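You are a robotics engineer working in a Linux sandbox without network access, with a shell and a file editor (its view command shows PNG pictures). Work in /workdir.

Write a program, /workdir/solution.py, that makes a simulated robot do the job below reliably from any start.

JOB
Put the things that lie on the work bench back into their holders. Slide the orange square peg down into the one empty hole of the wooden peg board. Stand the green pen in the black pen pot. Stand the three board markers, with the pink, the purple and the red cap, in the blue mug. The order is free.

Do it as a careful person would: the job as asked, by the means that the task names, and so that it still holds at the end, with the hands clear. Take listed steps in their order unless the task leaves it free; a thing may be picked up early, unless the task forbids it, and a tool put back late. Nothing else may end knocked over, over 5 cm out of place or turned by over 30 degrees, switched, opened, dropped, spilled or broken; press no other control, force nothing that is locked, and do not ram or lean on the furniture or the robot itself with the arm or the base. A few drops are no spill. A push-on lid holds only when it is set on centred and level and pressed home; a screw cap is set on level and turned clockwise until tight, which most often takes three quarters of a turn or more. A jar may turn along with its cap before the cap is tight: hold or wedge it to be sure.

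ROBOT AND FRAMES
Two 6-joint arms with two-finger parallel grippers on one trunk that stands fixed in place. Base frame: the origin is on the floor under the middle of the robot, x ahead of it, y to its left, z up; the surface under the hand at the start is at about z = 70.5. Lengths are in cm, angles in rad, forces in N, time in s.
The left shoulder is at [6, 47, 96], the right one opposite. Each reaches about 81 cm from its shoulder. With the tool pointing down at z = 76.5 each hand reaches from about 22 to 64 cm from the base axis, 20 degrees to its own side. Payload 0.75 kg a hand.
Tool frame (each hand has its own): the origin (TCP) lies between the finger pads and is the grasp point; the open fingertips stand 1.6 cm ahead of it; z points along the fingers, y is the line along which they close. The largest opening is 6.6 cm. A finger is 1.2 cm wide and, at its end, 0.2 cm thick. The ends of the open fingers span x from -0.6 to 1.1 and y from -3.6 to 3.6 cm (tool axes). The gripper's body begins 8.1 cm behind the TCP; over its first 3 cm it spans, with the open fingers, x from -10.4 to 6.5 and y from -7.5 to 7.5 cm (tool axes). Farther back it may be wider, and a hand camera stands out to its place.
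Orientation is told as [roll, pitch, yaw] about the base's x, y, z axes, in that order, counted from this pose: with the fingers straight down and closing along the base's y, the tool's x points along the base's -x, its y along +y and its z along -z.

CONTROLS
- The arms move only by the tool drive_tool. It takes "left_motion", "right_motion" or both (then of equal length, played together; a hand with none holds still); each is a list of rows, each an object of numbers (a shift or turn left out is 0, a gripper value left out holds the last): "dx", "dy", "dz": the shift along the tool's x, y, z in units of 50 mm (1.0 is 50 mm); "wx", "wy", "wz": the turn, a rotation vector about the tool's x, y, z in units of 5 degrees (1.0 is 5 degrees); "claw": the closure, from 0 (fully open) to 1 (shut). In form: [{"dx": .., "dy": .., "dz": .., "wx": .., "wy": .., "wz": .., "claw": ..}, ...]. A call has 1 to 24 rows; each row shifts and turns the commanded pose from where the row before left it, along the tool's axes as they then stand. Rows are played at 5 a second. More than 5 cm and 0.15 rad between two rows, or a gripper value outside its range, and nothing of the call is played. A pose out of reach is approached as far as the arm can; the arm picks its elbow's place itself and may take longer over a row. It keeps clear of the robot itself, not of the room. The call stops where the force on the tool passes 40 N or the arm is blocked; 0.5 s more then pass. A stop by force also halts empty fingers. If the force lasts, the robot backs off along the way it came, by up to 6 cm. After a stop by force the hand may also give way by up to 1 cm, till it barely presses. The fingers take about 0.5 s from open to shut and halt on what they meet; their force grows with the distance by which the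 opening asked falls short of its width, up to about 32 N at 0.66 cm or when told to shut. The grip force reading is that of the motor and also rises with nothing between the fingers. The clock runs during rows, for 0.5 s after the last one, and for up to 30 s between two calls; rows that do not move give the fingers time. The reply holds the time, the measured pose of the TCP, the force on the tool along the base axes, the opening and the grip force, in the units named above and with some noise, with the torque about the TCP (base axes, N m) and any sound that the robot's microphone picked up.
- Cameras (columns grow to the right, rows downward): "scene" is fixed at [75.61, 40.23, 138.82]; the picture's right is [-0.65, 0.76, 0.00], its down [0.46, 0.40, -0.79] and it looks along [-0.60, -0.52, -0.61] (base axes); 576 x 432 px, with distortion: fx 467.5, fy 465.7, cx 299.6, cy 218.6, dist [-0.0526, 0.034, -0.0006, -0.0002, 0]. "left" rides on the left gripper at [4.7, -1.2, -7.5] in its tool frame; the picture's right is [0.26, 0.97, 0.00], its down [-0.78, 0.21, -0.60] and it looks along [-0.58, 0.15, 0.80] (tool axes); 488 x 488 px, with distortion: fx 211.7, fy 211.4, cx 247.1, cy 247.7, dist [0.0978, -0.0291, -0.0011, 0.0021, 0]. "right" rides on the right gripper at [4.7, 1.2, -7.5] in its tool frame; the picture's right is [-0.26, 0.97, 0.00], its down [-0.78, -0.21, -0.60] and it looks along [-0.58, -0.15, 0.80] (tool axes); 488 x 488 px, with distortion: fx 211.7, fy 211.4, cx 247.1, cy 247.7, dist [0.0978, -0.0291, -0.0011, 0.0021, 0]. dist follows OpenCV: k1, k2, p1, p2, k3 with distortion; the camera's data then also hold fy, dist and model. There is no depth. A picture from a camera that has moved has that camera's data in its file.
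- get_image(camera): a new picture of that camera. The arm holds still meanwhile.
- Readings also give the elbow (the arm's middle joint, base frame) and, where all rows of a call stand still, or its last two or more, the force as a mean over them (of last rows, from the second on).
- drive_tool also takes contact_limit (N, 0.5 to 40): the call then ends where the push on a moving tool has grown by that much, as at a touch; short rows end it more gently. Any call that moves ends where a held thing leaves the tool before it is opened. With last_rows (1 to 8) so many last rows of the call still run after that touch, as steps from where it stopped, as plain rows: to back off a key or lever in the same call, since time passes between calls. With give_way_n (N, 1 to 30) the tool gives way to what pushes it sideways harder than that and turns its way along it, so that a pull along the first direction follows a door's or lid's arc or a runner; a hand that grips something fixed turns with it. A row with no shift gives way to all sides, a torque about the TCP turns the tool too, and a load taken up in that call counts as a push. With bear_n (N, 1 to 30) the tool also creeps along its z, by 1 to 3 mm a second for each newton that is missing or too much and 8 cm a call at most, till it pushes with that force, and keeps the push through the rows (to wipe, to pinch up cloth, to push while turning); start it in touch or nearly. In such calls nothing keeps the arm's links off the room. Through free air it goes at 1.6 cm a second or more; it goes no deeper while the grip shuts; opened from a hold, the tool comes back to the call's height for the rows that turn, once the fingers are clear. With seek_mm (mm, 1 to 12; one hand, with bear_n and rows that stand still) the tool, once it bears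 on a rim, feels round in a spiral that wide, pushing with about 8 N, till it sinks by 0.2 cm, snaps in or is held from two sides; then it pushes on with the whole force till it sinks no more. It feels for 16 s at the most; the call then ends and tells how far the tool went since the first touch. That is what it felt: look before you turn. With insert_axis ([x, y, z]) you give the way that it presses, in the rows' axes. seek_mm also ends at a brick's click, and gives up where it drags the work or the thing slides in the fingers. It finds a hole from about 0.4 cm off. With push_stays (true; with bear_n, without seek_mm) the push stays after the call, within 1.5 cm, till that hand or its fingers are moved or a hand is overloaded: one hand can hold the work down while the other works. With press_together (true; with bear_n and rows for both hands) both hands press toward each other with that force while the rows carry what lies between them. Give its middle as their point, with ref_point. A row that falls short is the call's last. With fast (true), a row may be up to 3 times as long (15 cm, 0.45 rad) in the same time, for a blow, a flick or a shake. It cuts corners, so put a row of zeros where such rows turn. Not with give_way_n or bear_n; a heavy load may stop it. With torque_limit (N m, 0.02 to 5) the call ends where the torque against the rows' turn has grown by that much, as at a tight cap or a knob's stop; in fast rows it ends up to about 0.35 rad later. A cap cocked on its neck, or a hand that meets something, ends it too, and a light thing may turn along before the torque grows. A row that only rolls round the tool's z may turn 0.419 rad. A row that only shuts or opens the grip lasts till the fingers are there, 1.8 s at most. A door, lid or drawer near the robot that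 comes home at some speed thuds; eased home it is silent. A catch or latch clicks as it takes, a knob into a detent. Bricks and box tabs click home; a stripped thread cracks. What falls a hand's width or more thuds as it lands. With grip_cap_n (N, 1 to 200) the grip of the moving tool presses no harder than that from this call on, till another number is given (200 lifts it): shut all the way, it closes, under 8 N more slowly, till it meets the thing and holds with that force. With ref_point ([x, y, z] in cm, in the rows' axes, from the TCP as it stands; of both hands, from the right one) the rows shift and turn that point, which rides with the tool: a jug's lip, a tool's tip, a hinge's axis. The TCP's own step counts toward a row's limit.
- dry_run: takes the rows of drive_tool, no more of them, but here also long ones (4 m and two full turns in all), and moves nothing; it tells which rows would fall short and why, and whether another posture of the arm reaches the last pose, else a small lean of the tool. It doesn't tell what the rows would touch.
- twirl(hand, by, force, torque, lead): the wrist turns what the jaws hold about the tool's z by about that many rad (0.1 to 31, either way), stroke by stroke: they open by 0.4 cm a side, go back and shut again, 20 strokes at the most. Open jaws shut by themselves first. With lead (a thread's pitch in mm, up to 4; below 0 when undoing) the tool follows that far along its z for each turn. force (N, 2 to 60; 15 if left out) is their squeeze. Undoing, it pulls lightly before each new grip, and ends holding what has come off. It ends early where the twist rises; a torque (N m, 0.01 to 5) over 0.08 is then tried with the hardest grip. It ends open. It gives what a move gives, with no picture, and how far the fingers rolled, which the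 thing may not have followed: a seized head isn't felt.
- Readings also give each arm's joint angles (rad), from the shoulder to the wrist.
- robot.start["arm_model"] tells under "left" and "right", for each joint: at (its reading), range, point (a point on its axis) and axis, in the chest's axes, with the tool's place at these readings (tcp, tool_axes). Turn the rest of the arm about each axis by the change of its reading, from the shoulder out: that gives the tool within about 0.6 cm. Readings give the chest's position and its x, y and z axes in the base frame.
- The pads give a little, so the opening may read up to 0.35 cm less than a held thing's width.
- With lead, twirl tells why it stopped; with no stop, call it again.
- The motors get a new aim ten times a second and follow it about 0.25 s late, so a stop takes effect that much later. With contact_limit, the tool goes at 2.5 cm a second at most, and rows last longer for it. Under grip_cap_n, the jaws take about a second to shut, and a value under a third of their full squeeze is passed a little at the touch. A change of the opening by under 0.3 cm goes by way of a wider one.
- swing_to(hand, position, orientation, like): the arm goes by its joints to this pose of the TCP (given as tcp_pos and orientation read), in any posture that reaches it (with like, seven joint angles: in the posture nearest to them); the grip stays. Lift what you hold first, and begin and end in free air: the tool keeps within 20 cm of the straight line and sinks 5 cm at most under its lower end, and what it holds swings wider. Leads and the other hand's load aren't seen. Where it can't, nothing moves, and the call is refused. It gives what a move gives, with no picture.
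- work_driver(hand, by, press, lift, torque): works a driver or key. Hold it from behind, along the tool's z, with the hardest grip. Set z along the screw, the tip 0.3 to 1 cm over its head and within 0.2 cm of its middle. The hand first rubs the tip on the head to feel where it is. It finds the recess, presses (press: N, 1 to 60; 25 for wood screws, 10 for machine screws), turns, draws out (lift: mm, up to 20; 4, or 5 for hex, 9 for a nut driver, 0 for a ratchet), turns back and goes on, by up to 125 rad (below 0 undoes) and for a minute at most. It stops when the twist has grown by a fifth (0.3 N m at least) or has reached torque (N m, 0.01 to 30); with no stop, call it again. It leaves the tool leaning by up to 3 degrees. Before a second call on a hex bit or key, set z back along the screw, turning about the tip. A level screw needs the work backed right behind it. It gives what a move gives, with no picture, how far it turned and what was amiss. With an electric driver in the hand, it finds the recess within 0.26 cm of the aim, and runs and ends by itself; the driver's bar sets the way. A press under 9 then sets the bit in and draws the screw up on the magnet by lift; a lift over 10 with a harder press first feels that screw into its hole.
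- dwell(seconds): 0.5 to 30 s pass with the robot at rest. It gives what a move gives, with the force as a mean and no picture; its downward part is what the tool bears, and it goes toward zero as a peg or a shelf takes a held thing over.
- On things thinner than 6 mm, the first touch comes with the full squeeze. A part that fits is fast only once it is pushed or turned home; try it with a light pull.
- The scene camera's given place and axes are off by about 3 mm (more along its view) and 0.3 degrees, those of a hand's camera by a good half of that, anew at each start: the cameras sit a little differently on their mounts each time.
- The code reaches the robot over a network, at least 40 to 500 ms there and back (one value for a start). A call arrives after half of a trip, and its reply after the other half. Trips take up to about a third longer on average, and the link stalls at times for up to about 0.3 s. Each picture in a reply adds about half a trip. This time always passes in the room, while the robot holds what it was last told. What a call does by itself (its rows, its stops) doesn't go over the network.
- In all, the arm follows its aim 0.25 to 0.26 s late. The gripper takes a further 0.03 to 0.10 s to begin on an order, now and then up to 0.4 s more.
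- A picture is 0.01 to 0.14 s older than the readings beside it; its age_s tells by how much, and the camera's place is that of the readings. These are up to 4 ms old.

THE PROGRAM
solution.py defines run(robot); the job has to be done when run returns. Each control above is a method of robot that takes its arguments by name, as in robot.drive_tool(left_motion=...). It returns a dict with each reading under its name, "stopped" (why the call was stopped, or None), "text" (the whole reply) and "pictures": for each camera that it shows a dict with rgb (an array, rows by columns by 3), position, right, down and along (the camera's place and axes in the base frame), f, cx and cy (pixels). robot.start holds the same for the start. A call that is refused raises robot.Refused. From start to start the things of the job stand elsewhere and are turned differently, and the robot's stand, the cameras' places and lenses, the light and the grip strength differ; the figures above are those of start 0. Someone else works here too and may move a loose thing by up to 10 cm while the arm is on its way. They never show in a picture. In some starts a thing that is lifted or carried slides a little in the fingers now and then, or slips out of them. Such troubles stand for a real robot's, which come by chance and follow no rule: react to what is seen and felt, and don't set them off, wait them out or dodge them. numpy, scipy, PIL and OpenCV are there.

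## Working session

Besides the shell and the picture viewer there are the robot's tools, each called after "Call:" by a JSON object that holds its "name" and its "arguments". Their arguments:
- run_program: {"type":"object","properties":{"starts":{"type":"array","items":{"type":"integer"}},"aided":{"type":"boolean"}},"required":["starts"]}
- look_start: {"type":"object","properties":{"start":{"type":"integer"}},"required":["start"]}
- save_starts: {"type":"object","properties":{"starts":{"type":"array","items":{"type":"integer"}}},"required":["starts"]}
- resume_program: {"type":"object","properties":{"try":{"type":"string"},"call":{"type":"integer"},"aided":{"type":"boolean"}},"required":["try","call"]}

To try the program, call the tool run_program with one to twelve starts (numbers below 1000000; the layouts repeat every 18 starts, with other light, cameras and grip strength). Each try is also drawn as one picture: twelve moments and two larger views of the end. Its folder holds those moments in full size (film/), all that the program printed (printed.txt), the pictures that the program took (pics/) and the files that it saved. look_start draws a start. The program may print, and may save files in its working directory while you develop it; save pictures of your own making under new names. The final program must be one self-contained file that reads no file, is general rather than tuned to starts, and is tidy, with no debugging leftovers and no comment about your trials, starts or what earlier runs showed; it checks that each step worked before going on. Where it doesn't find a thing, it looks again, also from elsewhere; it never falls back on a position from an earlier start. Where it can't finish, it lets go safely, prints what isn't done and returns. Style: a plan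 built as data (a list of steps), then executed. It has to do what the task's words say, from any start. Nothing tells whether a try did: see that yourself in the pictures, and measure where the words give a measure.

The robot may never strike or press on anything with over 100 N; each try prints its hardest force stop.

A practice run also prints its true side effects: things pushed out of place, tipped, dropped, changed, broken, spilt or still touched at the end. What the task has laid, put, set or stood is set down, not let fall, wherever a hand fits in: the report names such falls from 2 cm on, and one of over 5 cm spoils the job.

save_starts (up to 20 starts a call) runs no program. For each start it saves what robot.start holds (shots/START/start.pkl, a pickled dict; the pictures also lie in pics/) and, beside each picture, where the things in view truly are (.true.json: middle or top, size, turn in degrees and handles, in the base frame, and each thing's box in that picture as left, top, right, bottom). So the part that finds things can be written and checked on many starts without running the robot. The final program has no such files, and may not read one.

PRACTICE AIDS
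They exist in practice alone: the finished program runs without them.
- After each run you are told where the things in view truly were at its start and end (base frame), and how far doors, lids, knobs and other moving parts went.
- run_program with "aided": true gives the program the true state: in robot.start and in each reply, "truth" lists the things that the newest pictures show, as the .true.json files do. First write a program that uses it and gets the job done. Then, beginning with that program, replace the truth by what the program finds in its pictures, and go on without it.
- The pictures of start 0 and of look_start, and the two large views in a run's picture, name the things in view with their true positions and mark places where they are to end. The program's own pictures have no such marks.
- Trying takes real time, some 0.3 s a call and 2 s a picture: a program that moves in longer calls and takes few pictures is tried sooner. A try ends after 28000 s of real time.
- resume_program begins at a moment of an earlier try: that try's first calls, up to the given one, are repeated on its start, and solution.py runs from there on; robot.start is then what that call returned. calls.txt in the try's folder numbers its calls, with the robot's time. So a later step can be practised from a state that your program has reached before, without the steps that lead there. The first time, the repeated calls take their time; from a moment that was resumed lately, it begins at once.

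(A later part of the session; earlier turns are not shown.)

View /workdir/dev/hands.png

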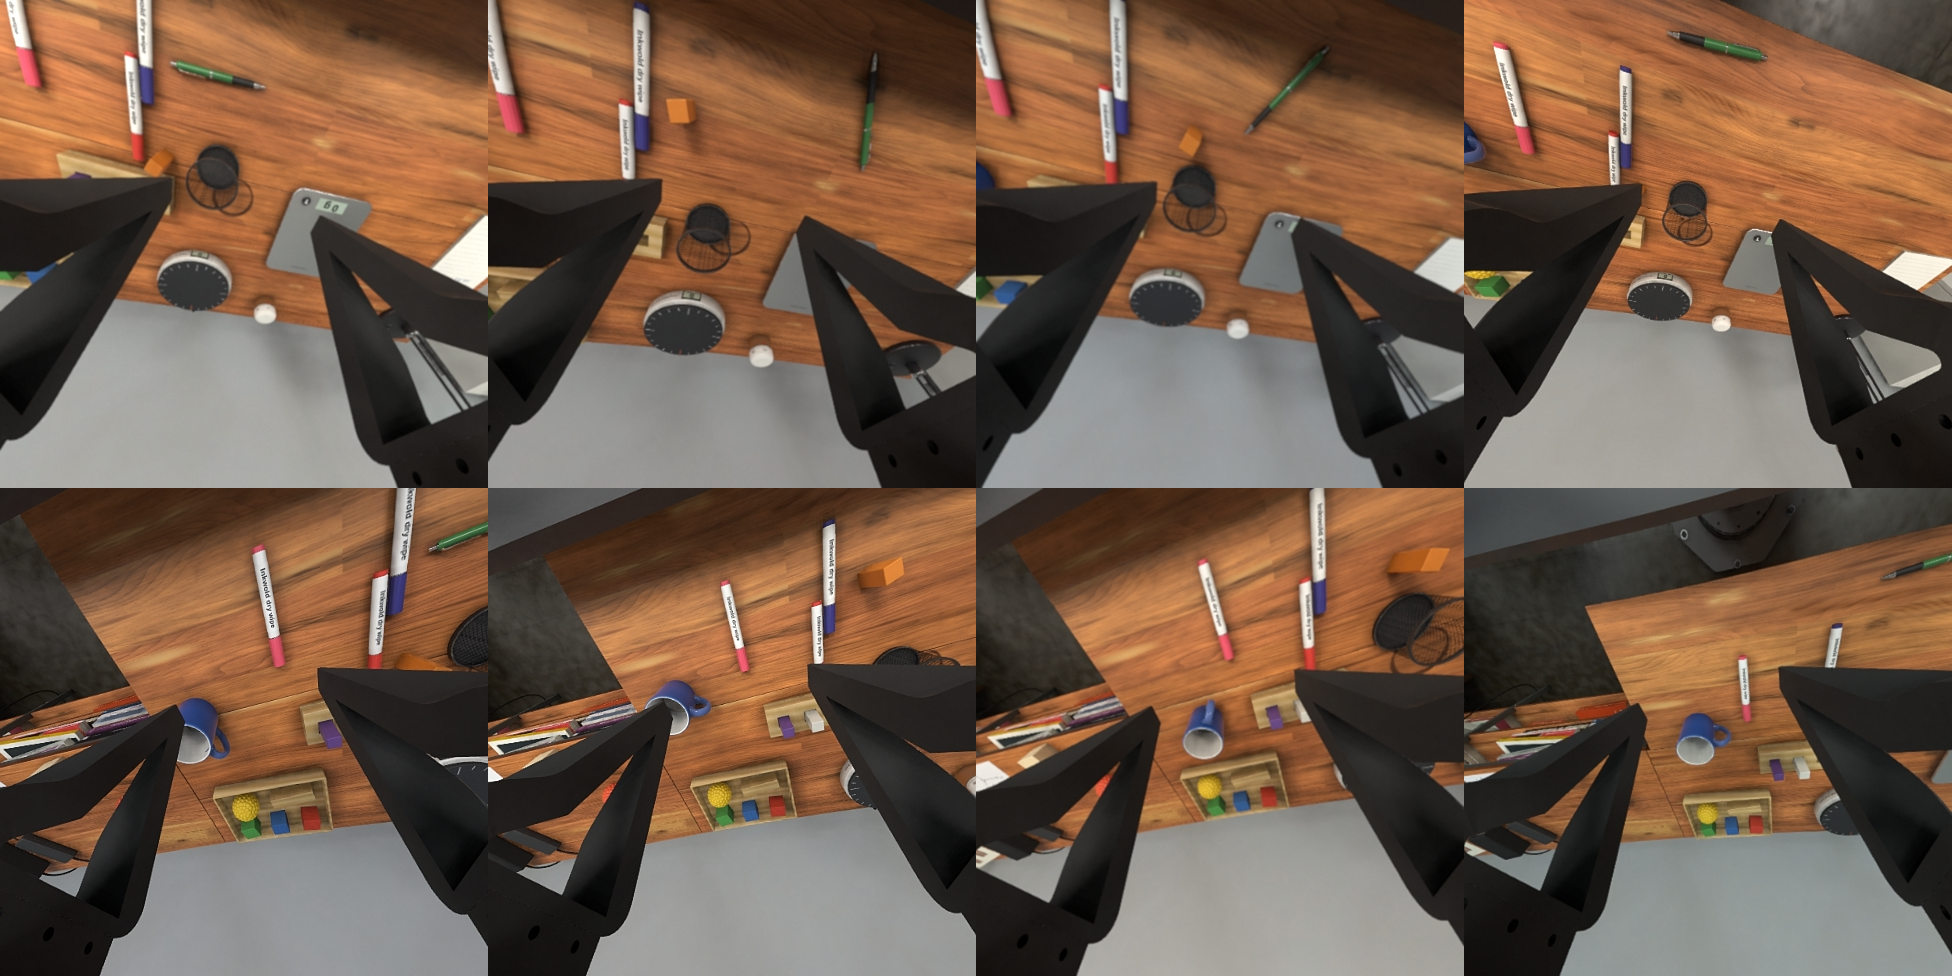

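```bash
cd /workdir; cat > solution.py <<'E'
import numpy as np, pickle, time
from scipy.spatial.transform import Rotation as Rot
R0=np.diag([-1.,1,-1])
def pose(r,h):
    return np.array(r[h+'_tcp_pos']), Rot.from_euler('xyz',r[h+'_orientation']).as_matrix()@R0
def run(robot):
    print([a for a in dir(robot) if not a.startswith('_')])
    r=robot.start
    def show(tag,r,h='left'):
        print(tag,r.get('t'),r[h+'_tcp_pos'],r[h+'_orientation'],r[h+'_contact_force'],r[h+'_grip_width'],r['stopped'],list(r.get('pictures',{})))
    show('start',r)
    r=robot.drive_tool(left_motion=[{'dz':0.5}]*4); print(r['text']); print(r.keys()); show('down10',r)
    for i in range(3):
        r=robot.drive_tool(left_motion=[{}]); show('still',r)
    for i in range(6):
        r=robot.drive_tool(left_motion=[{'dy':0.04}]); show('dy2mm',r)
    for i in range(6):
        r=robot.drive_tool(left_motion=[{'dy':-0.04}]); show('-dy2mm',r)
    for i in range(6):
        r=robot.drive_tool(left_motion=[{'dz':-0.04}]); show('up2mm',r)
    r=robot.get_image(camera='left'); print(r['text']); print(r.keys())
    r=robot.dry_run(left_motion=[{'dx':-8}]); print(r)
    r=robot.dry_run(left_motion=[{'dx':4}]); print(r)
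    r=robot.dry_run(left_motion=[{'dx':1,'dz':3}]); print(r)
    r=robot.dry_run(left_motion=[{'dy':-4}]); print(r)
    r=robot.swing_to(hand='left',position=[35,20,95],orientation=[0.3,-0.5,0.4]); print(r['text']); show('swing',r)
    for i in range(2):
        r=robot.drive_tool(left_motion=[{}]); show('still',r)
    r=robot.dwell(seconds=1); print(r['text'])
E
```

```text
(no output)
```

Call:
{"name": "run_program", "arguments": {"starts": [0]}}

```text
start 0: the program ran to its end; ended at 22 s after 31 calls; force stops 0; side effects: none; picture: runs/002_start0/film.png
truly, at the start (base frame, cm): square peg middle [41.6, -5.1, 74.2], turned -45.0 degrees; left peg hole top [52.0, 1.5, 71.3], turned -90.0 degrees; pen middle [30.3, 14.4, 71.0], turned -96.0 degrees; pen pot middle [41.0, 15.5, 75.4], turned -115.0 degrees; board marker middle [31.9, -15.1, 71.4], turned -90.0 degrees; mug middle [33.7, -24.0, 75.2], turned -15.0 degrees; board marker middle [29.6, 0.9, 71.4], turned -90.0 degrees; board marker middle [38.6, -1.1, 71.4], turned -90.0 degrees; marker cap middle [35.5, 0.9, 71.4], turned -90.0 degrees; marker cap middle [37.8, -15.1, 71.4], turned -90.0 degrees; marker cap middle [44.5, -1.1, 71.4], turned -90.0 degrees; square peg middle [52.0, -9.5, 75.0], turned -90.0 degrees; square peg middle [52.0, -4.0, 75.0], turned -90.0 degrees; peg board middle [52.0, -4.0, 72.2], turned -90.0 degrees; kitchen scale middle [55.0, 37.0, 71.4], turned -90.0 degrees
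truly, at the end (base frame, cm): square peg middle [41.6, -5.1, 74.2], turned -45.0 degrees; left peg hole top [52.0, 1.5, 71.3], turned -90.0 degrees; pen middle [30.3, 14.4, 71.0], turned -96.0 degrees; pen pot middle [41.0, 15.5, 75.4], turned -115.0 degrees; board marker middle [31.9, -15.1, 71.4], turned -90.0 degrees; mug middle [33.7, -24.0, 75.2], turned -15.0 degrees; board marker middle [29.6, 0.9, 71.4], turned -90.0 degrees; board marker middle [38.6, -1.1, 71.4], turned -90.0 degrees; marker cap middle [35.5, 0.9, 71.4], turned -90.0 degrees; marker cap middle [37.8, -15.1, 71.4], turned -90.0 degrees; marker cap middle [44.5, -1.1, 71.4], turned -90.0 degrees; square peg middle [52.0, -9.5, 75.0], turned -90.0 degrees; square peg middle [52.0, -4.0, 75.0], turned -90.0 degrees; kitchen scale middle [55.0, 37.0, 71.4], turned -90.0 degrees; peg board middle [52.0, -4.0, 72.2], turned -90.0 degrees
here)', 'pictures': {}}
{'stopped': None, 'text': 'every row is in reach', 'every row is in reach': '', 'pictures': {}}
{'stopped': None, 'text': 'every row is in reach', 'every row is in reach': '', 'pictures': {}}
{'stopped': None, 'text': 'left hand would fall short: row 1 (row 1: the arm would meet the other arm; short by 9.2 cm and 0.0 rad; no clear posture reaches the last pose from here; it does with the tool turned by [-0.367, -0.367, 0.0] rad about the base axes)', 'left hand would fall short': 'row 1 (row 1: the arm would meet the other arm; short by 9.2 cm and 0.0 rad; no clear posture reaches the last pose from here; it does with the tool turned by [-0.367, -0.367, 0.0] rad about the base axes)', 'pictures': {}}
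t: 18.8
left_tcp_pos: [35.0, 19.88, 93.33]
left_orientation: [0.338, -0.482, 0.382]
left_contact_force: [11.1, -15.5, -3.1]
left_ft_torque: [-0.44, -0.01, -0.15]
left_grip_width: 6.61
left_gripper_force: 0.0
left_joint angles: [1.002, 0.351, 0.0, 1.635, -0.517, 1.457, 1.606]
left_elbow: [14.73, 33.7, 122.12]
right_tcp_pos: [33.25, -12.07, 102.07]
right_orientation: [-0.007, 0.005, 0.002]
right_contact_force: [2.6, 3.4, 2.0]
right_ft_torque: [-0.18, 0.04, -0.05]
right_grip_width: 6.63
right_gripper_force: 0.1
right_joint angles: [0.908, 0.298, 0.0, 1.302, 0.002, 1.552, 0.906]
right_elbow: [15.05, -35.74, 123.1]
chest position: [0.01, 0.02, 96.0]
chest axes: [[1.0, 0.0, 0.0], [0.0, 1.0, 0.0], [0.0, 0.0, 1.0]]
swing 18.8 [35.0, 19.88, 93.33] [0.338, -0.482, 0.382] [11.1, -15.5, -3.1] 6.61 None []
still 19.5 [35.0, 19.96, 93.36] [0.34, -0.485, 0.38] [10.5, -15.6, -3.5] 6.61 None []
still 20.3 [34.99, 19.97, 93.37] [0.34, -0.485, 0.38] [9.5, -15.0, -2.3] 6.61 None []
t: 21.9
left_tcp_pos: [34.97, 20.0, 93.38]
left_orientation: [0.342, -0.485, 0.381]
left_contact_force: [9.7, -13.5, -3.4]
left_mean force: [9.75, -13.93, -3.52]
left_ft_torque: [-0.36, 0.0, -0.11]
left_grip_width: 6.61
left_gripper_force: 0.0
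left_joint angles: [1.002, 0.349, 0.0, 1.639, -0.52, 1.459, 1.607]
left_elbow: [14.8, 33.38, 122.29]
right_tcp_pos: [33.25, -12.08, 102.06]
right_orientation: [-0.007, 0.007, 0.002]
right_contact_force: [1.2, 2.0, 1.3]
right_mean force: [1.91, 2.95, 1.88]
right_ft_torque: [-0.17, 0.03, -0.02]
right_grip_width: 6.63
right_gripper_force: 0.0
right_joint angles: [0.908, 0.297, 0.0, 1.304, 0.002, 1.552, 0.906]
right_elbow: [15.05, -35.74, 123.1]
chest position: [0.01, 0.02, 96.0]
chest axes: [[1.0, 0.0, 0.0], [0.0, 1.0, 0.0], [0.0, 0.0, 1.0]]
```

```bash
cd /workdir; ls runs runs/002_start0 runs/002_start0/*/ | head -40; grep -v '^right_\|^chest' runs/002_start0/printed.txt | cut -c1-420 | head -70; head -5 runs/002_start0/calls.txt
```

```text
runs:
002_start0

runs/002_start0:
calls.txt
film
film.png
pics
printed.txt
solution.py

runs/002_start0/film/:
00_0s.png
01_0s.png
02_5s.png
03_5s.png
04_10s.png
05_10s.png
06_16s.png
07_16s.png
08_22s.png
09_22s.png
10_22s.png
11_22s.png

runs/002_start0/pics/:
000_left.json
000_left.png
000_right.json
000_right.png
000_scene.json
000_scene.png
026_left.json
026_left.png
['Refused', 'start']
start 0.0 [34.17, 9.37, 98.86] [0.01, 0.006, -0.002] [-0.1, 0.4, 0.8] 6.61 None ['scene', 'right', 'left']
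t: 1.4
left_tcp_pos: [34.29, 9.36, 89.91]
left_orientation: [-0.005, -0.007, 0.002]
left_contact_force: [2.2, -5.1, 6.4]
left_ft_torque: [0.26, 0.27, 0.06]
left_grip_width: 6.61
left_gripper_force: 0.1
left_joint angles: [0.927, 0.464, 0.0, 1.457, -0.002, 1.213, 0.927]
left_elbow: [17.15, 32.02, 120.01]
left joints allow a turn about the tool's z of: [3.84, -2.094]
dict_keys(['stopped', 'text', 't', 'left_tcp_pos', 'left_orientation', 'left_contact_force', 'left_ft_torque', 'left_grip_width', 'left_gripper_force', 'left_joint angles', 'left_elbow', 'right_tcp_pos', 'right_orientation', 'right_contact_force', 'right_ft_torque', 'right_grip_width', 'right_gripper_force', 'right_joint angles', 'right_elbow', "left joints allow a turn about the tool's z of", 'chest position', 'ches
down10 1.4 [34.29, 9.36, 89.91] [-0.005, -0.007, 0.002] [2.2, -5.1, 6.4] 6.61 None []
still 2.1 [34.31, 9.37, 89.81] [-0.005, -0.007, 0.002] [2.2, -2.6, 6.3] 6.61 None []
still 2.9 [34.31, 9.38, 89.78] [-0.005, -0.007, 0.002] [1.2, -3.1, 6.2] 6.61 None []
still 3.6 [34.29, 9.39, 89.76] [-0.005, -0.007, 0.002] [0.4, -2.3, 6.4] 6.61 None []
dy2mm 4.4 [34.23, 9.49, 89.6] [-0.004, -0.005, 0.0] [2.6, -5.2, 6.5] 6.61 None []
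dy2mm 5.1 [34.15, 9.71, 89.29] [0.002, -0.002, 0.0] [4.5, -7.4, 4.8] 6.61 None []
dy2mm 5.9 [34.06, 9.94, 89.04] [0.007, 0.002, 0.0] [6.9, -10.0, 3.3] 6.61 None []
dy2mm 6.7 [34.03, 10.07, 88.87] [0.009, 0.003, 0.0] [7.1, -11.2, 3.1] 6.61 None []
dy2mm 7.4 [34.0, 10.34, 88.57] [0.014, 0.009, 0.0] [9.3, -12.6, 1.7] 6.61 None []
dy2mm 8.2 [33.96, 10.62, 88.33] [0.019, 0.012, 0.0] [11.3, -14.7, -0.3] 6.61 None []
-dy2mm 8.9 [33.96, 10.63, 88.33] [0.019, 0.012, 0.0] [1.1, -1.3, -1.6] 6.61 None []
-dy2mm 9.7 [33.94, 10.59, 88.34] [0.017, 0.011, 0.0] [-3.8, 5.6, -4.0] 6.61 None []
-dy2mm 10.4 [34.0, 10.3, 88.61] [0.012, 0.007, 0.0] [-7.1, 11.3, -4.6] 6.61 None []
-dy2mm 11.2 [34.05, 10.05, 88.85] [0.007, 0.003, 0.0] [-9.9, 13.8, -3.9] 6.61 None []
-dy2mm 11.9 [34.06, 9.82, 89.07] [0.003, 0.0, 0.0] [-9.7, 14.9, -2.8] 6.61 None []
-dy2mm 12.7 [34.15, 9.65, 89.29] [0.0, -0.002, 0.0] [-12.4, 16.7, -2.3] 6.61 None []
up2mm 13.4 [34.11, 9.64, 89.33] [0.002, -0.002, 0.0] [-11.6, 16.0, -3.4] 6.61 None []
up2mm 14.2 [34.04, 9.63, 89.4] [0.005, 0.002, 0.0] [-10.2, 15.1, -3.0] 6.61 None []
up2mm 14.9 [34.0, 9.62, 89.54] [0.007, 0.003, 0.0] [-7.7, 11.4, -3.5] 6.61 None []
up2mm 15.7 [33.98, 9.64, 89.56] [0.009, 0.003, 0.0] [-8.7, 11.7, -3.7] 6.61 None []
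up2mm 16.4 [34.0, 9.62, 89.65] [0.01, 0.005, 0.0] [-9.7, 11.6, -4.8] 6.61 None []
up2mm 17.1 [33.98, 9.63, 89.74] [0.012, 0.007, 0.0] [-7.2, 11.2, -4.7] 6.61 None []
taken
dict_keys(['stopped', 'text', 'taken', 'pictures'])
{'stopped': None, 'text': 'left hand would fall short: row 1 (row 1: the arm is stretched; short by 23.0 cm and 0.0 rad; no clear posture reaches the last pose from here)', 'left hand would fall short': 'row 1 (row 1: the arm is stretched; short by 23.0 cm and 0.0 rad; no clear posture reaches the last pose from here)', 'pictures': {}}
{'stopped': None, 'text': 'every row is in reach', 'every row is in reach': '', 'pictures': {}}
{'stopped': None, 'text': 'every row is in reach', 'every row is in reach': '', 'pictures': {}}
{'stopped': None, 'text': 'left hand would fall short: row 1 (row 1: the arm would meet the other arm; short by 9.2 cm and 0.0 rad; no clear posture reaches the last pose from here; it does with the tool turned by [-0.367, -0.367, 0.0] rad about the base axes)', 'left hand would fall short': 'row 1 (row 1: the arm would meet the other arm; short by 9.2 cm and 0.0 rad; no clear posture reaches the last pose from here;
t: 18.8
left_tcp_pos: [35.0, 19.88, 93.33]
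left_orientation: [0.338, -0.482, 0.382]
left_contact_force: [11.1, -15.5, -3.1]
left_ft_torque: [-0.44, -0.01, -0.15]
left_grip_width: 6.61
left_gripper_force: 0.0
left_joint angles: [1.002, 0.351, 0.0, 1.635, -0.517, 1.457, 1.606]
left_elbow: [14.73, 33.7, 122.12]
swing 18.8 [35.0, 19.88, 93.33] [0.338, -0.482, 0.382] [11.1, -15.5, -3.1] 6.61 None []
still 19.5 [35.0, 19.96, 93.36] [0.34, -0.485, 0.38] [10.5, -15.6, -3.5] 6.61 None []
still 20.3 [34.99, 19.97, 93.37] [0.34, -0.485, 0.38] [9.5, -15.0, -2.3] 6.61 None []
t: 21.9
left_tcp_pos: [34.97, 20.0, 93.38]
left_orientation: [0.342, -0.485, 0.381]
left_contact_force: [9.7, -13.5, -3.4]
left_mean force: [9.75, -13.93, -3.52]
left_ft_torque: [-0.36, 0.0, -0.11]
left_grip_width: 6.61
left_gripper_force: 0.0
left_joint angles: [1.002, 0.349, 0.0, 1.639, -0.52, 1.459, 1.607]
left_elbow: [14.8, 33.38, 122.29]
1 1.4 s drive_tool
2 2.1 s drive_tool
3 2.9 s drive_tool
4 3.6 s drive_tool
5 4.4 s drive_tool
```

```bash
cd /workdir; cat > dev/base.py <<'E'
import numpy as np, cv2, pickle, json
from scipy.spatial.transform import Rotation as Rot
TZ=70.5
class Cam:
    def __init__(s,p):
        s.rgb=p['rgb']; s.p=np.array(p['position'],float)
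        R=np.array([p['right'],p['down'],p['along']],float).T
        u,_,v=np.linalg.svd(R); s.R=u@v
        s.f=np.array([p['f'],p.get('fy',p['f'])]); s.c=np.array([p['cx'],p['cy']]); s.d=np.array(p.get('dist',[0]*5),float)
    def proj(s,P):
        Q=(np.asarray(P,float)-s.p)@s.R
        z=np.maximum(Q[...,2],1e-3); x=np.clip(Q[...,0]/z,-1.6,1.6); y=np.clip(Q[...,1]/z,-1.6,1.6)
        k1,k2,p1,p2,k3=s.d; r=x*x+y*y; rr=np.minimum(r,2.6); g=1+rr*(k1+rr*(k2+rr*k3))
        return np.stack([x*g+2*p1*x*y+p2*(r+2*x*x),y*g+p1*(r+2*y*y)+2*p2*x*y],-1)*s.f+s.c
def load(i): return pickle.load(open(f'/workdir/shots/{i}/start.pkl','rb'))
def truth(i):
    out=[];seen=set()
    for c in ['scene','left','right']:
        for t in json.load(open(f'/workdir/shots/{i}/pics/000_{c}.true.json'))['things']:
            k=(t['name'],str(t.get('centre',t.get('top'))))
            if k not in seen: seen.add(k); out.append(t)
    return out
def top(cam,x0=15,x1=75,y0=-45,y1=45,res=0.15,z=TZ):
    X,Y=np.meshgrid(np.arange(x0,x1,res),np.arange(y0,y1,res),indexing='ij')
    uv=cam.proj(np.stack([X,Y,X*0+z],-1)).astype(np.float32)
    return cv2.remap(cam.rgb,uv[...,0],uv[...,1],cv2.INTER_CUBIC)
E
python3 - <<'E'
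import sys; sys.path.insert(0,'dev')
from base import *
rows=[]
for i in (3,17):
    s=load(i)
    rows.append(np.hstack([top(Cam(s['pictures'][c])) for c in ('scene','left','right')]))
cv2.imwrite('dev/a.png',np.vstack(rows)[...,::-1])
E
```

```text
(no output)
```

View /workdir/dev/a.png

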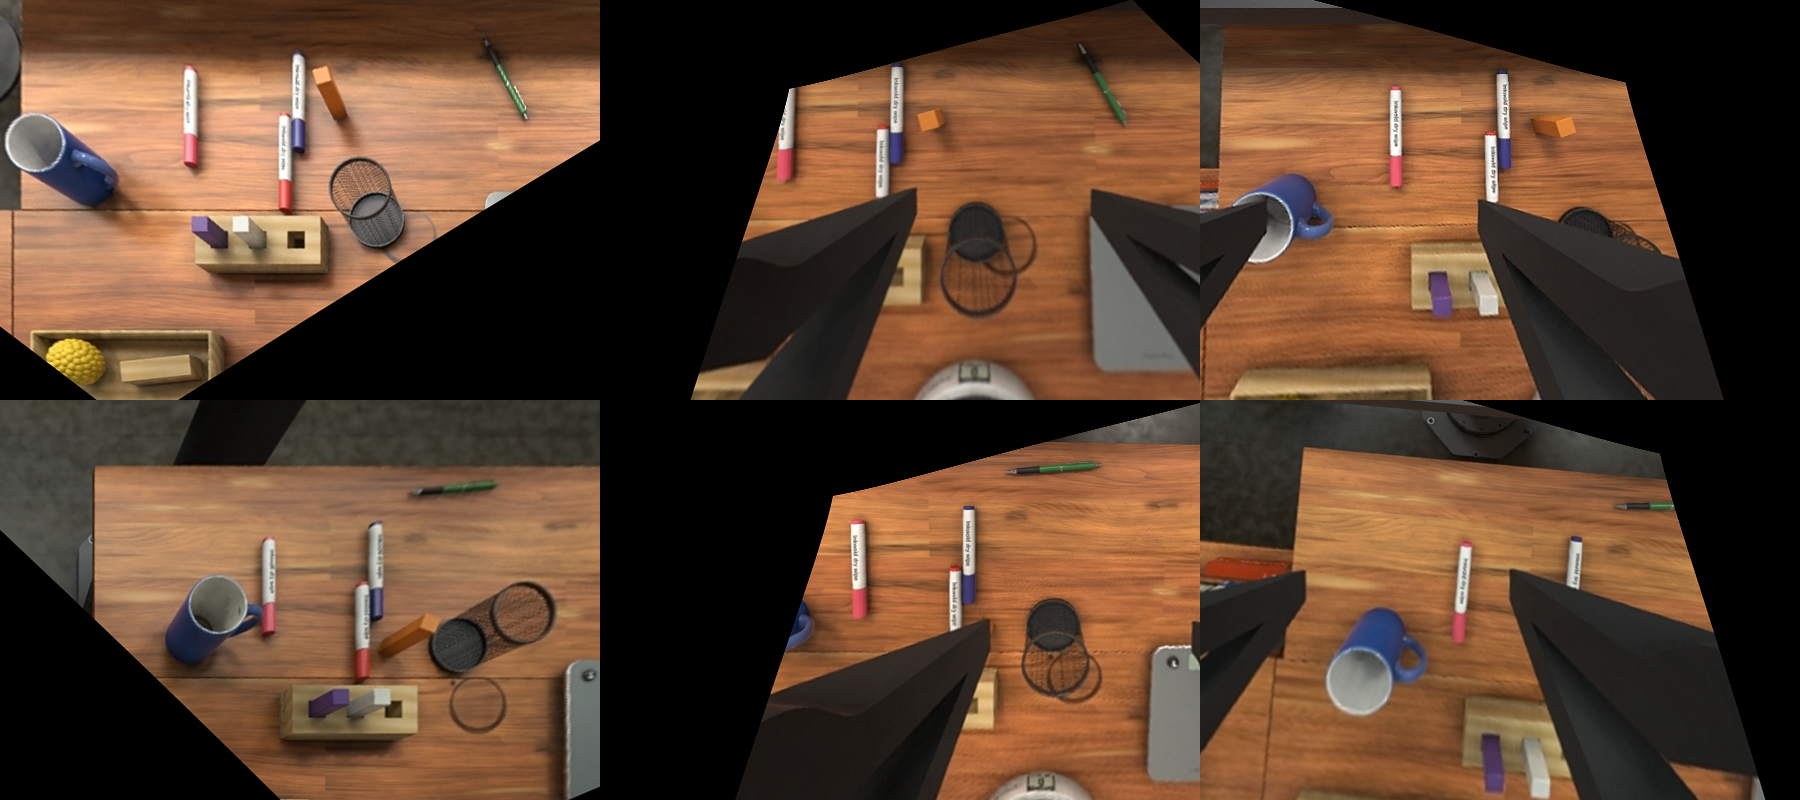

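```bash
cd /workdir; cat > dev/kin.py <<'E'
import numpy as np
from scipy.spatial.transform import Rotation as Rot
R0=np.diag([-1.,1,-1])
L1,A1,L2,L3=np.hypot(30,6),np.arctan2(6,30),30.,20.
SH={'left':np.array([6,47,96.]),'right':np.array([6,-47,96.])}
SG={'left':-1.,'right':1.}
LO=np.array([-3.054,-1.815,0.035,-3.054,-1.8326,-3.054]);HI=np.array([3.054,1.2217,3.1067,3.054,2.199,3.054])
def rz(a):
    c,s=np.cos(a),np.sin(a);return np.array([[c,-s,0],[s,c,0],[0,0,1.]])
def ry(a):
    c,s=np.cos(a),np.sin(a);return np.array([[c,0,s],[0,1,0],[-s,0,c]])
def fk(h,q):
    g=SG[h];R=rz(g*q[0]);e=SH[h]+R@ry(q[1]+A1)[:,2]*L1
    R=R@ry(q[1]+q[2]);w=e+R[:,2]*L2
    R=R@rz(g*q[3])@ry(q[4])@rz(g*q[5])
    return w+R[:,2]*L3,R
def ik(h,p,R,flip=False):
    g=SG[h];w=p-R[:,2]*L3-SH[h];az=np.arctan2(w[1],w[0]);r=np.hypot(w[0],w[1]);d=np.linalg.norm(w)
    c=(d*d-L1*L1-L2*L2)/(2*L1*L2)
    if abs(c)>1: return None
    b=np.arccos(c);a=np.arctan2(r,w[2])-np.arctan2(L2*np.sin(b),L1+L2*np.cos(b))
    M=(rz(az)@ry(a+b)).T@R;s=-1 if flip else 1
    return np.array([g*az,a-A1,b+A1,g*np.arctan2(s*M[1,2],s*M[0,2]),s*np.arccos(np.clip(M[2,2],-1,1)),g*np.arctan2(s*M[2,1],-s*M[2,0])])
def pose(r,h):
    return np.array(r[h+'_tcp_pos']), Rot.from_euler('xyz',r[h+'_orientation']).as_matrix()@R0
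def qs(r,h): return np.delete(np.array(r[h+'_joint angles']),2)
E
python3 - <<'E'
import sys; sys.path.insert(0,'dev')
from base import *; from kin import *
np.set_printoptions(precision=4,suppress=True)
for i in (0,2,5,14):
    s=load(i)
    for h in SH:
        p,R=pose(s,h); q=qs(s,h); a,B=fk(h,q)
        print(i,h,a-p,Rot.from_matrix(B@R.T).as_rotvec(),ik(h,p,R)-q)
        c=Cam(s['pictures'][h]); print('     cam in tool',R.T@(c.p-p),Rot.from_matrix(R.T@c.R).as_rotvec(), c.f,c.c,c.d)
r={'left_tcp_pos':[34.97, 20.0, 93.38],'left_orientation': [0.342, -0.485, 0.381],'left_joint angles':[1.002, 0.349, 0.0, 1.639, -0.52, 1.459, 1.607]}
print(ik('left',*pose(r,'left')))
E
```

```text
0 left [-0.0398 -0.0105 -0.053 ] [-0.0001  0.0014  0.    ] [-0.0003 -0.0002 -0.0015 -0.0012  0.0009 -0.0002]
     cam in tool [ 4.6227 -1.2038 -7.5448] [-0.5437 -0.418   1.2643] [211.7 211.4] [247.1 247.7] [ 0.0978 -0.0291 -0.0011  0.0021  0.    ]
0 right [ 0.0106  0.0528 -0.0386] [0.    0.    0.002] [-0.0005 -0.0018  0.0014 -0.      0.0004  0.0014]
     cam in tool [ 4.6326  1.1925 -7.5088] [-0.4477 -0.5814  1.7602] [211.7 211.4] [247.1 247.7] [ 0.0978 -0.0291 -0.0011  0.0021  0.    ]
2 left [ 0.0271 -0.0471 -0.06  ] [ 0.0001  0.0016 -0.0021] [-0.001  -0.0022  0.0008 -0.0002 -0.0002  0.0011]
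     cam in tool [ 4.8335 -1.24   -7.5673] [-0.5436 -0.418   1.2653] [211.7 211.4] [247.1 247.7] [ 0.0978 -0.0291 -0.0011  0.0021  0.    ]
2 right [ 0.0344 -0.0037 -0.0679] [-0.0015  0.0004  0.001 ] [ 0.0004 -0.0018  0.0008  0.0006 -0.0004  0.0014]
     cam in tool [ 4.7777  1.2999 -7.5134] [-0.448  -0.5822  1.7588] [211.7 211.4] [247.1 247.7] [ 0.0978 -0.0291 -0.0011  0.0021  0.    ]
5 left [ 0.0334 -0.0206  0.0505] [-0.0004 -0.0009  0.    ] [-0.     -0.0007  0.0026  0.0003 -0.0009 -0.    ]
     cam in tool [ 4.6884 -1.3569 -7.5878] [-0.5465 -0.4195  1.2638] [211.7 211.4] [247.1 247.7] [ 0.0978 -0.0291 -0.0011  0.0021  0.    ]
5 right [0.0839 0.0133 0.001 ] [ 0.0003 -0.0008 -0.0002] [ 0.0011 -0.0019  0.0029  0.0004 -0.0002  0.0009]
     cam in tool [ 4.735   1.202  -7.4975] [-0.4494 -0.5823  1.7605] [211.7 211.4] [247.1 247.7] [ 0.0978 -0.0291 -0.0011  0.0021  0.    ]
14 left [ 0.0164 -0.0119 -0.0738] [ 0.0024  0.0022 -0.001 ] [ 0.0003 -0.0034  0.003  -0.0003 -0.0028  0.0012]
     cam in tool [ 4.6704 -1.3433 -7.6013] [-0.5441 -0.4165  1.2655] [211.7 211.4] [247.1 247.7] [ 0.0978 -0.0291 -0.0011  0.0021  0.    ]
14 right [ 0.0609  0.0293 -0.0123] [-0.0007  0.0018 -0.    ] [ 0.0012 -0.0034  0.004  -0.0009 -0.0023  0.001 ]
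     cam in tool [ 4.7125  1.1926 -7.492 ] [-0.4463 -0.5821  1.7595] [211.7 211.4] [247.1 247.7] [ 0.0978 -0.0291 -0.0011  0.0021  0.    ]
[ 1.0024  0.3475  1.639  -0.5202  1.4606  1.6085]
```

```bash
cd /workdir; (cat dev/kin.py; cat <<'E'
import pickle
def run(robot):
    rng=np.random.default_rng(1)
    log=[]; r=robot.start
    cmd={h:pose(r,h) for h in SH}
    def go(h,qc,tag,claw=None):
        nonlocal r
        p,R=cmd[h]; q0=qcs[h]; rows=[]
        n=max(1,int(np.ceil(np.abs(qc-q0).max()/0.05)))
        for k in range(1,n+1):
            p1,R1=fk(h,q0+(qc-q0)*k/n)
            d=R.T@(p1-p)/5; w=Rot.from_matrix(R.T@R1).as_rotvec()/np.radians(5)
            rows.append(dict(zip(('dx','dy','dz','wx','wy','wz'),map(float,np.r_[d,w])))); p,R=p1,R1
        if claw is not None: rows[0]['claw']=claw
        for i in range(0,len(rows),24):
            r=robot.drive_tool(**{h+'_motion':rows[i:i+24]})
            if r['stopped']: print('STOP',r['stopped'])
        cmd[h]=(p,R); qcs[h]=qc
        log.append(dict(tag=tag,h=h,qc=qc,r=r))
    def pic(c):
        log.append(dict(tag='pic',h=c,r=r,pic=robot.get_image(camera=c)['pictures'][c]))
    qcs={h:ik(h,*cmd[h]) for h in SH}
    def ori(az,tilt,roll): return rz(az)@ry(np.pi-tilt)@rz(roll)
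    park={h:ik(h,np.array([28,-SG[h]*42,100.]),ori(0,0,0)) for h in SH}
    for h in SH: go(h,park[h],'park')
    pic('scene')
    for h in SH:
        s=-SG[h]
        P=[([35,s*10,88],0,0,0),([30,s*5,86],-s*0.8,0.5,0),([45,s*5,88],-s*0.3,0.6,0),([45,s*5,88],-s*0.3,0.6,1.5),([45,s*5,88],-s*0.3,0.6,-1.5),([50,0,88],0,0.6,-s*3.1),([45,s*22,90],s*0.3,0.9,-s*3.1),([30,s*22,88],0,0,-s*1.5),([35,0,86],0,0.3,0)]
        for j,(p,az,t,ro) in enumerate(P):
            q=ik(h,np.array(p,float),ori(az,t,ro))
            if q is None or (q<LO).any() or (q>HI).any():
                print('skip',h,j,q); continue
            if abs(q[5]-qcs[h][5])>3.3: print('long',q[5],qcs[h][5])
            go(h,q,'big',claw=[0,0.4,0.7][j%3]); pic(h)
            if j in (0,2,6):
                for k in range(20):
                    go(h,q+rng.uniform(-1,1,6)*0.035,'small')
                    if k%5==4: pic(h)
        go(h,park[h],'park')
    pickle.dump(dict(log=log,start=robot.start),open('log.pkl','wb'))
E
) > solution.py
```

```text
(no output)
```

Call:
{"name": "run_program", "arguments": {"starts": [3,7]}}

```text
start 3: the program ran to its end; ended at 282 s after 199 calls; force stops 0; side effects: none; picture: runs/003_start3/film.png
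truly, at the start (base frame, cm): square peg middle [31.3, 6.6, 74.2], turned 106.0 degrees; left peg hole top [52.0, 1.5, 71.3], turned -90.0 degrees; pen middle [26.4, 31.6, 71.0], turned -152.0 degrees; pen pot middle [47.8, 12.4, 75.4], turned -169.0 degrees; board marker middle [31.9, -15.1, 71.4], turned -90.0 degrees; mug middle [42.3, -28.7, 75.2], turned 77.0 degrees; board marker middle [29.6, 0.9, 71.4], turned -90.0 degrees; board marker middle [38.6, -1.1, 71.4], turned -90.0 degrees; marker cap middle [35.5, 0.9, 71.4], turned -90.0 degrees; marker cap middle [44.5, -1.1, 71.4], turned -90.0 degrees; square peg middle [52.0, -4.0, 75.0], turned -90.0 degrees; kitchen scale tare button middle [46.4, 31.5, 72.4], slid to -0.0 (shut 0.0, open 0.2); marker cap middle [37.8, -15.1, 71.4], turned -90.0 degrees; peg board middle [52.0, -4.0, 72.2], turned -90.0 degrees; square peg middle [52.0, -9.5, 75.0], turned -90.0 degrees; kitchen scale middle [55.0, 37.0, 71.4], turned -90.0 degrees
truly, at the end (base frame, cm): square peg middle [31.3, 6.6, 74.2], turned 106.0 degrees; left peg hole top [52.0, 1.5, 71.3], turned -90.0 degrees; pen middle [26.4, 31.6, 71.0], turned -152.0 degrees; pen pot middle [47.8, 12.4, 75.4], turned -169.0 degrees; board marker middle [31.9, -15.1, 71.4], turned -90.0 degrees; mug middle [42.3, -28.7, 75.2], turned 77.0 degrees; board marker middle [29.6, 0.9, 71.4], turned -90.0 degrees; board marker middle [38.6, -1.1, 71.4], turned -90.0 degrees; kitchen scale tare button middle [46.4, 31.5, 72.4], slid to -0.0 (shut 0.0, open 0.2); kitchen scale middle [55.0, 37.0, 71.4], turned -90.0 degrees; marker cap middle [37.8, -15.1, 71.4], turned -90.0 degrees; wooden cube middle [49.6, -66.3, 73.0], turned -82.0 degrees
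truly, parts that move: kitchen scale tare button slides from 0 (shut) to 2 (open) mm: -0 at the start, -0 to -0 on the way, -0 at the end
long -2.0488844306312997 2.511393031935026
long 2.3058034940839867 -1.1847398742273794
long 2.3058034940839867 -1.1265402305039096

start 7: the program ran to its end; ended at 316 s after 199 calls; force stops 0; side effects: none; picture: runs/003_start7/film.png
truly, at the start (base frame, cm): square peg middle [35.1, 11.6, 74.2], turned 160.0 degrees; left peg hole top [52.0, 1.5, 71.3], turned -90.0 degrees; pen middle [27.0, 23.1, 71.0], turned -32.0 degrees; pen pot middle [43.6, 13.2, 75.4], turned -111.0 degrees; board marker middle [31.9, -15.1, 71.4], turned -90.0 degrees; mug middle [50.1, -23.1, 75.2], turned 149.0 degrees; board marker middle [29.6, 0.9, 71.4], turned -90.0 degrees; board marker middle [38.6, -1.1, 71.4], turned -90.0 degrees; marker cap middle [37.8, -15.1, 71.4], turned -90.0 degrees; marker cap middle [35.5, 0.9, 71.4], turned -90.0 degrees; square peg middle [52.0, -9.5, 75.0], turned -90.0 degrees; square peg middle [52.0, -4.0, 75.0], turned -90.0 degrees; kitchen scale tare button middle [46.4, 31.5, 72.4], slid to -0.0 (shut 0.0, open 0.2); marker cap middle [44.5, -1.1, 71.4], turned -90.0 degrees; peg board middle [52.0, -4.0, 72.2], turned -90.0 degrees; kitchen scale middle [55.0, 37.0, 71.4], turned -90.0 degrees
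truly, at the end (base frame, cm): square peg middle [35.1, 11.6, 74.2], turned 160.0 degrees; left peg hole top [52.0, 1.5, 71.3], turned -90.0 degrees; pen middle [27.0, 23.1, 71.0], turned -32.0 degrees; pen pot middle [43.6, 13.2, 75.4], turned -111.0 degrees; board marker middle [31.9, -15.1, 71.4], turned -90.0 degrees; mug middle [50.1, -23.1, 75.2], turned 149.0 degrees; board marker middle [29.6, 0.9, 71.4], turned -90.0 degrees; board marker middle [38.6, -1.1, 71.4], turned -90.0 degrees; kitchen scale tare button middle [46.4, 31.5, 72.4], slid to -0.0 (shut 0.0, open 0.2); kitchen scale middle [55.0, 37.0, 71.4], turned -90.0 degrees; marker cap middle [37.8, -15.1, 71.4], turned -90.0 degrees
truly, parts that move: kitchen scale tare button slides from 0 (shut) to 2 (open) mm: -0 at the start, -0 to -0 on the way, -0 at the end
long -2.0488844306312997 2.511393031935026
long 2.3058034940839867 -1.1847398742273794
long 2.3058034940839867 -1.1265402305039096
```

```bash
cd /workdir; ls runs/003_start3; python3 -c "import matplotlib; print(matplotlib.__version__)"; python3 - <<'E'
import sys; sys.path.insert(0,'dev')
from base import *; from kin import *
np.set_printoptions(precision=0,suppress=True,linewidth=200)
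for st in (3,7):
    L=pickle.load(open(f'runs/003_start{st}/log.pkl','rb'))['log']
    prev={};n=0
    for e in L:
        if e['tag']=='pic': continue
        h=e['h'];q=qs(e['r'],h)
        n+=1
        if h in prev and (st==3 and n<28 or e['tag']!='small'): print(st,h[0],e['tag'][:3],'q-qc',(q-e['qc'])*1000,'dq',(q-prev[h])*1000,'F',np.array(e['r'][h+'_contact_force']))
        prev[h]=q
E
```

```text
calls.txt
film
film.png
log.pkl
pics
printed.txt
solution.py
3 l big q-qc [-4. -8.  7.  0.  4. -5.] dq [ 684.  894. -694.  -10. -202.  686.] F [-11.  14.   1.]
3 l sma q-qc [-5. -9.  7. -3.  3.  1.] dq [  0.  31. -25.  28. -14.   1.] F [-10.  15.   0.]
3 l sma q-qc [ -6.  29. -15.   5.  -4.  -1.] dq [ 21.   0.   7. -56.  24.   6.] F [ 13. -15.  -4.]
3 l sma q-qc [ 5.  2.  5. -7.  7.  7.] dq [-24.   0.   2.  18. -33.  -2.] F [-9.  9. -2.]
3 l sma q-qc [ 3. 29. -9.  1. -9. -3.] dq [-11. -10.  18.  -4.   9.  31.] F [ 12. -15.  -4.]
3 l sma q-qc [-1. -1.  2. -1.  8.  0.] dq [49.  2. -4. -3. -6.  2.] F [-9. 12. -0.]
3 l sma q-qc [ 4. 30. -2. -3. -6.  2.] dq [-26. -11.   2.  33.  18.  -2.] F [ 6. -8. -6.]
3 l sma q-qc [ 0. -0.  8.  8. -6. -1.] dq [-37.  -2.  -2. -39.   2.  -7.] F [-10.  12.  -3.]
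3 l sma q-qc [ -5.  18. -15.  -6.   4.   3.] dq [34.  0.  4. 18.  1. -3.] F [ 10. -14.   1.]
3 l sma q-qc [ 2. -8.  1. -3.  8. -2.] dq [-25.  13.   5.  22. -19.  -2.] F [-9. 11.  2.]
3 l sma q-qc [ -1.  28. -10.   1.  -7.   2.] dq [  0. -16.   1.   9.  33. -19.] F [ 13. -15.  -3.]
3 l sma q-qc [-2. 29.  4.  2.  1.  4.] dq [  5.  -4.  -1.  -9.   6. -11.] F [-2.  3. -8.]
3 l sma q-qc [  1. -11.  -7.  -2.   1.  -6.] dq [ -1.   4.   0.  13. -48.   4.] F [ 2. -3.  6.]
3 l sma q-qc [-5.  7.  6.  5. -8. -5.] dq [ 42.   3.  -2. -58.  27.  31.] F [-3.  6. -4.]
3 l sma q-qc [  1. -11.   1.  -3.  -5.   6.] dq [  1.  14.   0.   7.  10. -38.] F [-6.  7.  1.]
3 l sma q-qc [  1.  29. -11.   0.   6.  -1.] dq [  0. -17.   0.  -2. -17.   0.] F [ 12. -17.  -2.]
3 l sma q-qc [ 4. 19.  5.  2.  7.  0.] dq [ -7.  -2. -14. -10.  -7.   9.] F [-4.  6. -7.]
3 l sma q-qc [  5. -11.   4.  -2.  -7.   1.] dq [-40.   2.  -2.  47.  14.   1.] F [-11.  12.  -2.]
3 l sma q-qc [ -5.  -8. -12.   4.   4.   3.] dq [ 44.   3.  14. -21.   3. -14.] F [ 4. -5.  7.]
3 l sma q-qc [-4. 20.  5.  2. 10. -1.] dq [ 10.   0. -22. -21. -14.  35.] F [-2.  4. -6.]
3 l sma q-qc [ 3. 28. -3. -4. -3.  8.] dq [-14.   0.   0.  18.  16. -12.] F [ 3. -5. -7.]
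3 l big q-qc [ -1.  28. -14.  -2.  15.   9.] dq [ 189. -120.  418. -344. -723. -305.] F [  8. -15.  -5.]
3 l big q-qc [  1. -10.   8.   8.  -2.  -9.] dq [-171.  185. -403. -205.  220.  396.] F [-10.  16.   0.]
3 l sma q-qc [ -0. -10.  -9.  -2.   1.   3.] dq [  5.  24.  -1. -19.   0.   3.] F [ 2. -4.  6.]
3 l sma q-qc [ 5. 32.  6.  1. 11. -3.] dq [-28.  -3. -16.  -1.   0.   9.] F [ 0.  1. -7.]
3 l big q-qc [ 4. 13.  3. -2.  5.  7.] dq [  -21.     0.     5.   -30.   -25. -1456.] F [-6.  6. -3.]
3 l big q-qc [ 1. 11. -2. -9.  2.  8.] dq [  -3.   -2.   -5.   -7.   -3. 3001.] F [ 4. -4. -0.]
3 l big q-qc [-3. -4. -1. -1.  0.  3.] dq [   19.   349.  -679.    31.   427. -4565.] F [-9. 15.  2.]
3 l big q-qc [  3.  23. -11.   5.   3.  -9.] dq [ -68. -562. 1147. -661. -216.  885.] F [  9. -13.  -5.]
3 l big q-qc [  0.  20. -13.   0.  -3. -11.] dq [ -63. -194.   78. 1194.   77. 3480.] F [ 11. -11.  -4.]
3 l big q-qc [-2. -6.  5. -1.  3.  2.] dq [  306.   548.  -822.  -300.   155. -1063.] F [-9. 23. -1.]
3 l par q-qc [ -1.  12. -10.   7.  -6.  -8.] dq [ -890. -1112.   976.   307.   248. -1017.] F [12. -3.  3.]
3 r big q-qc [-5. -8.  5.  3. 11. -7.] dq [ 679.  892. -693.   -4. -200.  683.] F [-10. -14.   0.]
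3 r big q-qc [ -3.  28. -17.  -1.  19.   3.] dq [ 181. -143.  384. -330. -707. -306.] F [ 7. 14. -5.]
3 r big q-qc [  4. -10.  10.   3.  -0.  -6.] dq [-166.  185. -398. -211.  218.  405.] F [-10. -15.  -0.]
3 r big q-qc [ 4. 14. -2.  3.  5. -5.] dq [ -21.   -4.  -21.   19.    7. 1506.] F [-2. -4. -4.]
3 r big q-qc [ 1. 13. -6. -0.  7. 13.] dq [   -3.    -1.    -4.    -3.     2. -2982.] F [ 1.  3. -0.]
3 r big q-qc [ -5.   3. -10.   3.  11.  -0.] dq [   17.   354.  -684.    26.   433. -1573.] F [-17. -25.  -2.]
3 r big q-qc [  5.  21. -13.  19.   5. -12.] dq [ -64. -571. 1154. -651. -225.  885.] F [ 8. 13. -5.]
3 r big q-qc [ 4. 16. -7.  2. -0.  0.] dq [ -68. -196.   93. 1232.   55. 3439.] F [10. 11. -4.]
3 r big q-qc [-2. -6.  4.  2.  5.  7.] dq [  302.   552.  -829.  -299.   154. -1069.] F [ -8. -19.   0.]
3 r par q-qc [ 4. -0.  2. 10. -6. 11.] dq [ -885. -1124.   989.   307.   246. -1003.] F [11.  4.  3.]
7 l big q-qc [-4. -5.  3.  0. 11. -0.] dq [ 679.  891. -695.   -5. -197.  681.] F [-9. 14.  0.]
7 l big q-qc [ -3.  26. -10.  -1.  10.   9.] dq [ 185. -121.  417. -344. -726. -303.] F [  9. -14.  -4.]
7 l big q-qc [ 4. -8.  7. 10.  5. -7.] dq [-166.  189. -408. -204.  232.  398.] F [-11.  15.   1.]
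7 l big q-qc [ 4. 16.  3. -4.  7. 11.] dq [  -28.     2.     5.   -23.   -30. -1466.] F [-4.  4. -3.]
7 l big q-qc [  2.  13.  -2.  -0.   7. -12.] dq [  -2.   -3.   -5.    4.    0. 2977.] F [-1.  2. -4.]
7 l big q-qc [-3. -7.  8. -2.  0.  3.] dq [   18.   344.  -670.    21.   422. -4545.] F [-3.  5.  2.]
7 l big q-qc [ 5. 21. -6.  0.  5.  0.] dq [ -66. -561. 1143. -665. -214.  894.] F [  8. -12.  -6.]
7 l big q-qc [  0.  16.  -7.  -2.   2. -11.] dq [ -61. -201.   89. 1190.   80. 3484.] F [ 10. -12.  -3.]
7 l big q-qc [-2. -4.  2.  2.  7.  0.] dq [  306.   554.  -831.  -295.   154. -1065.] F [-9. 21. -1.]
7 l par q-qc [ -1.   5. -10.   3.  -2.  -5.] dq [ -890. -1121.   979.   300.   248. -1012.] F [11. -5.  4.]
7 r big q-qc [-2. -6.  3.  2.  7. -4.] dq [ 684.  889. -693.   -7. -203.  686.] F [-10. -14.   0.]
7 r big q-qc [ -3.  28. -10. -15.   7.  17.] dq [ 180. -143.  389. -344. -719. -294.] F [ 9. 15. -5.]
7 r big q-qc [  2. -10.   8.  12.   2.  -7.] dq [-168.  185. -407. -188.  232.  390.] F [-11. -15.   0.]
7 r big q-qc [  2.  13.   0.   7.   7. -10.] dq [ -20.   -1.  -12.   19.    7. 1508.] F [ 1.  2. -1.]
7 r big q-qc [ 1. 11. -4.  3.  5.  6.] dq [   -1.    -2.    -4.    -4.    -2. -2984.] F [ 3.  5. -1.]
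7 r big q-qc [-3. -6.  2.  3.  0.  3.] dq [   19.   347.  -674.    23.   424. -1563.] F [-18. -26.  -1.]
7 r big q-qc [ 3. 23. -8. 10.  1. -3.] dq [ -68. -560. 1147. -660. -218.  891.] F [ 9. 14. -6.]
7 r big q-qc [ 6. 18. -6. -2. -0.  7.] dq [ -66. -196.   99. 1225.   50. 3446.] F [ 8.  9. -4.]
7 r big q-qc [-2. -8.  2.  2.  3.  7.] dq [  300.   548.  -832.  -295.   152. -1076.] F [ -9. -20.  -0.]
7 r par q-qc [  2.   2.   4.  12. -11.  -0.] dq [ -887. -1120.   993.   309.   243. -1014.] F [11.  4.  2.]Traceback (most recent call last):
  File "<string>", line 1, in <module>
    import matplotlib; print(matplotlib.__version__)
    ^^^^^^^^^^^^^^^^^
ModuleNotFoundError: No module named 'matplotlib'
```

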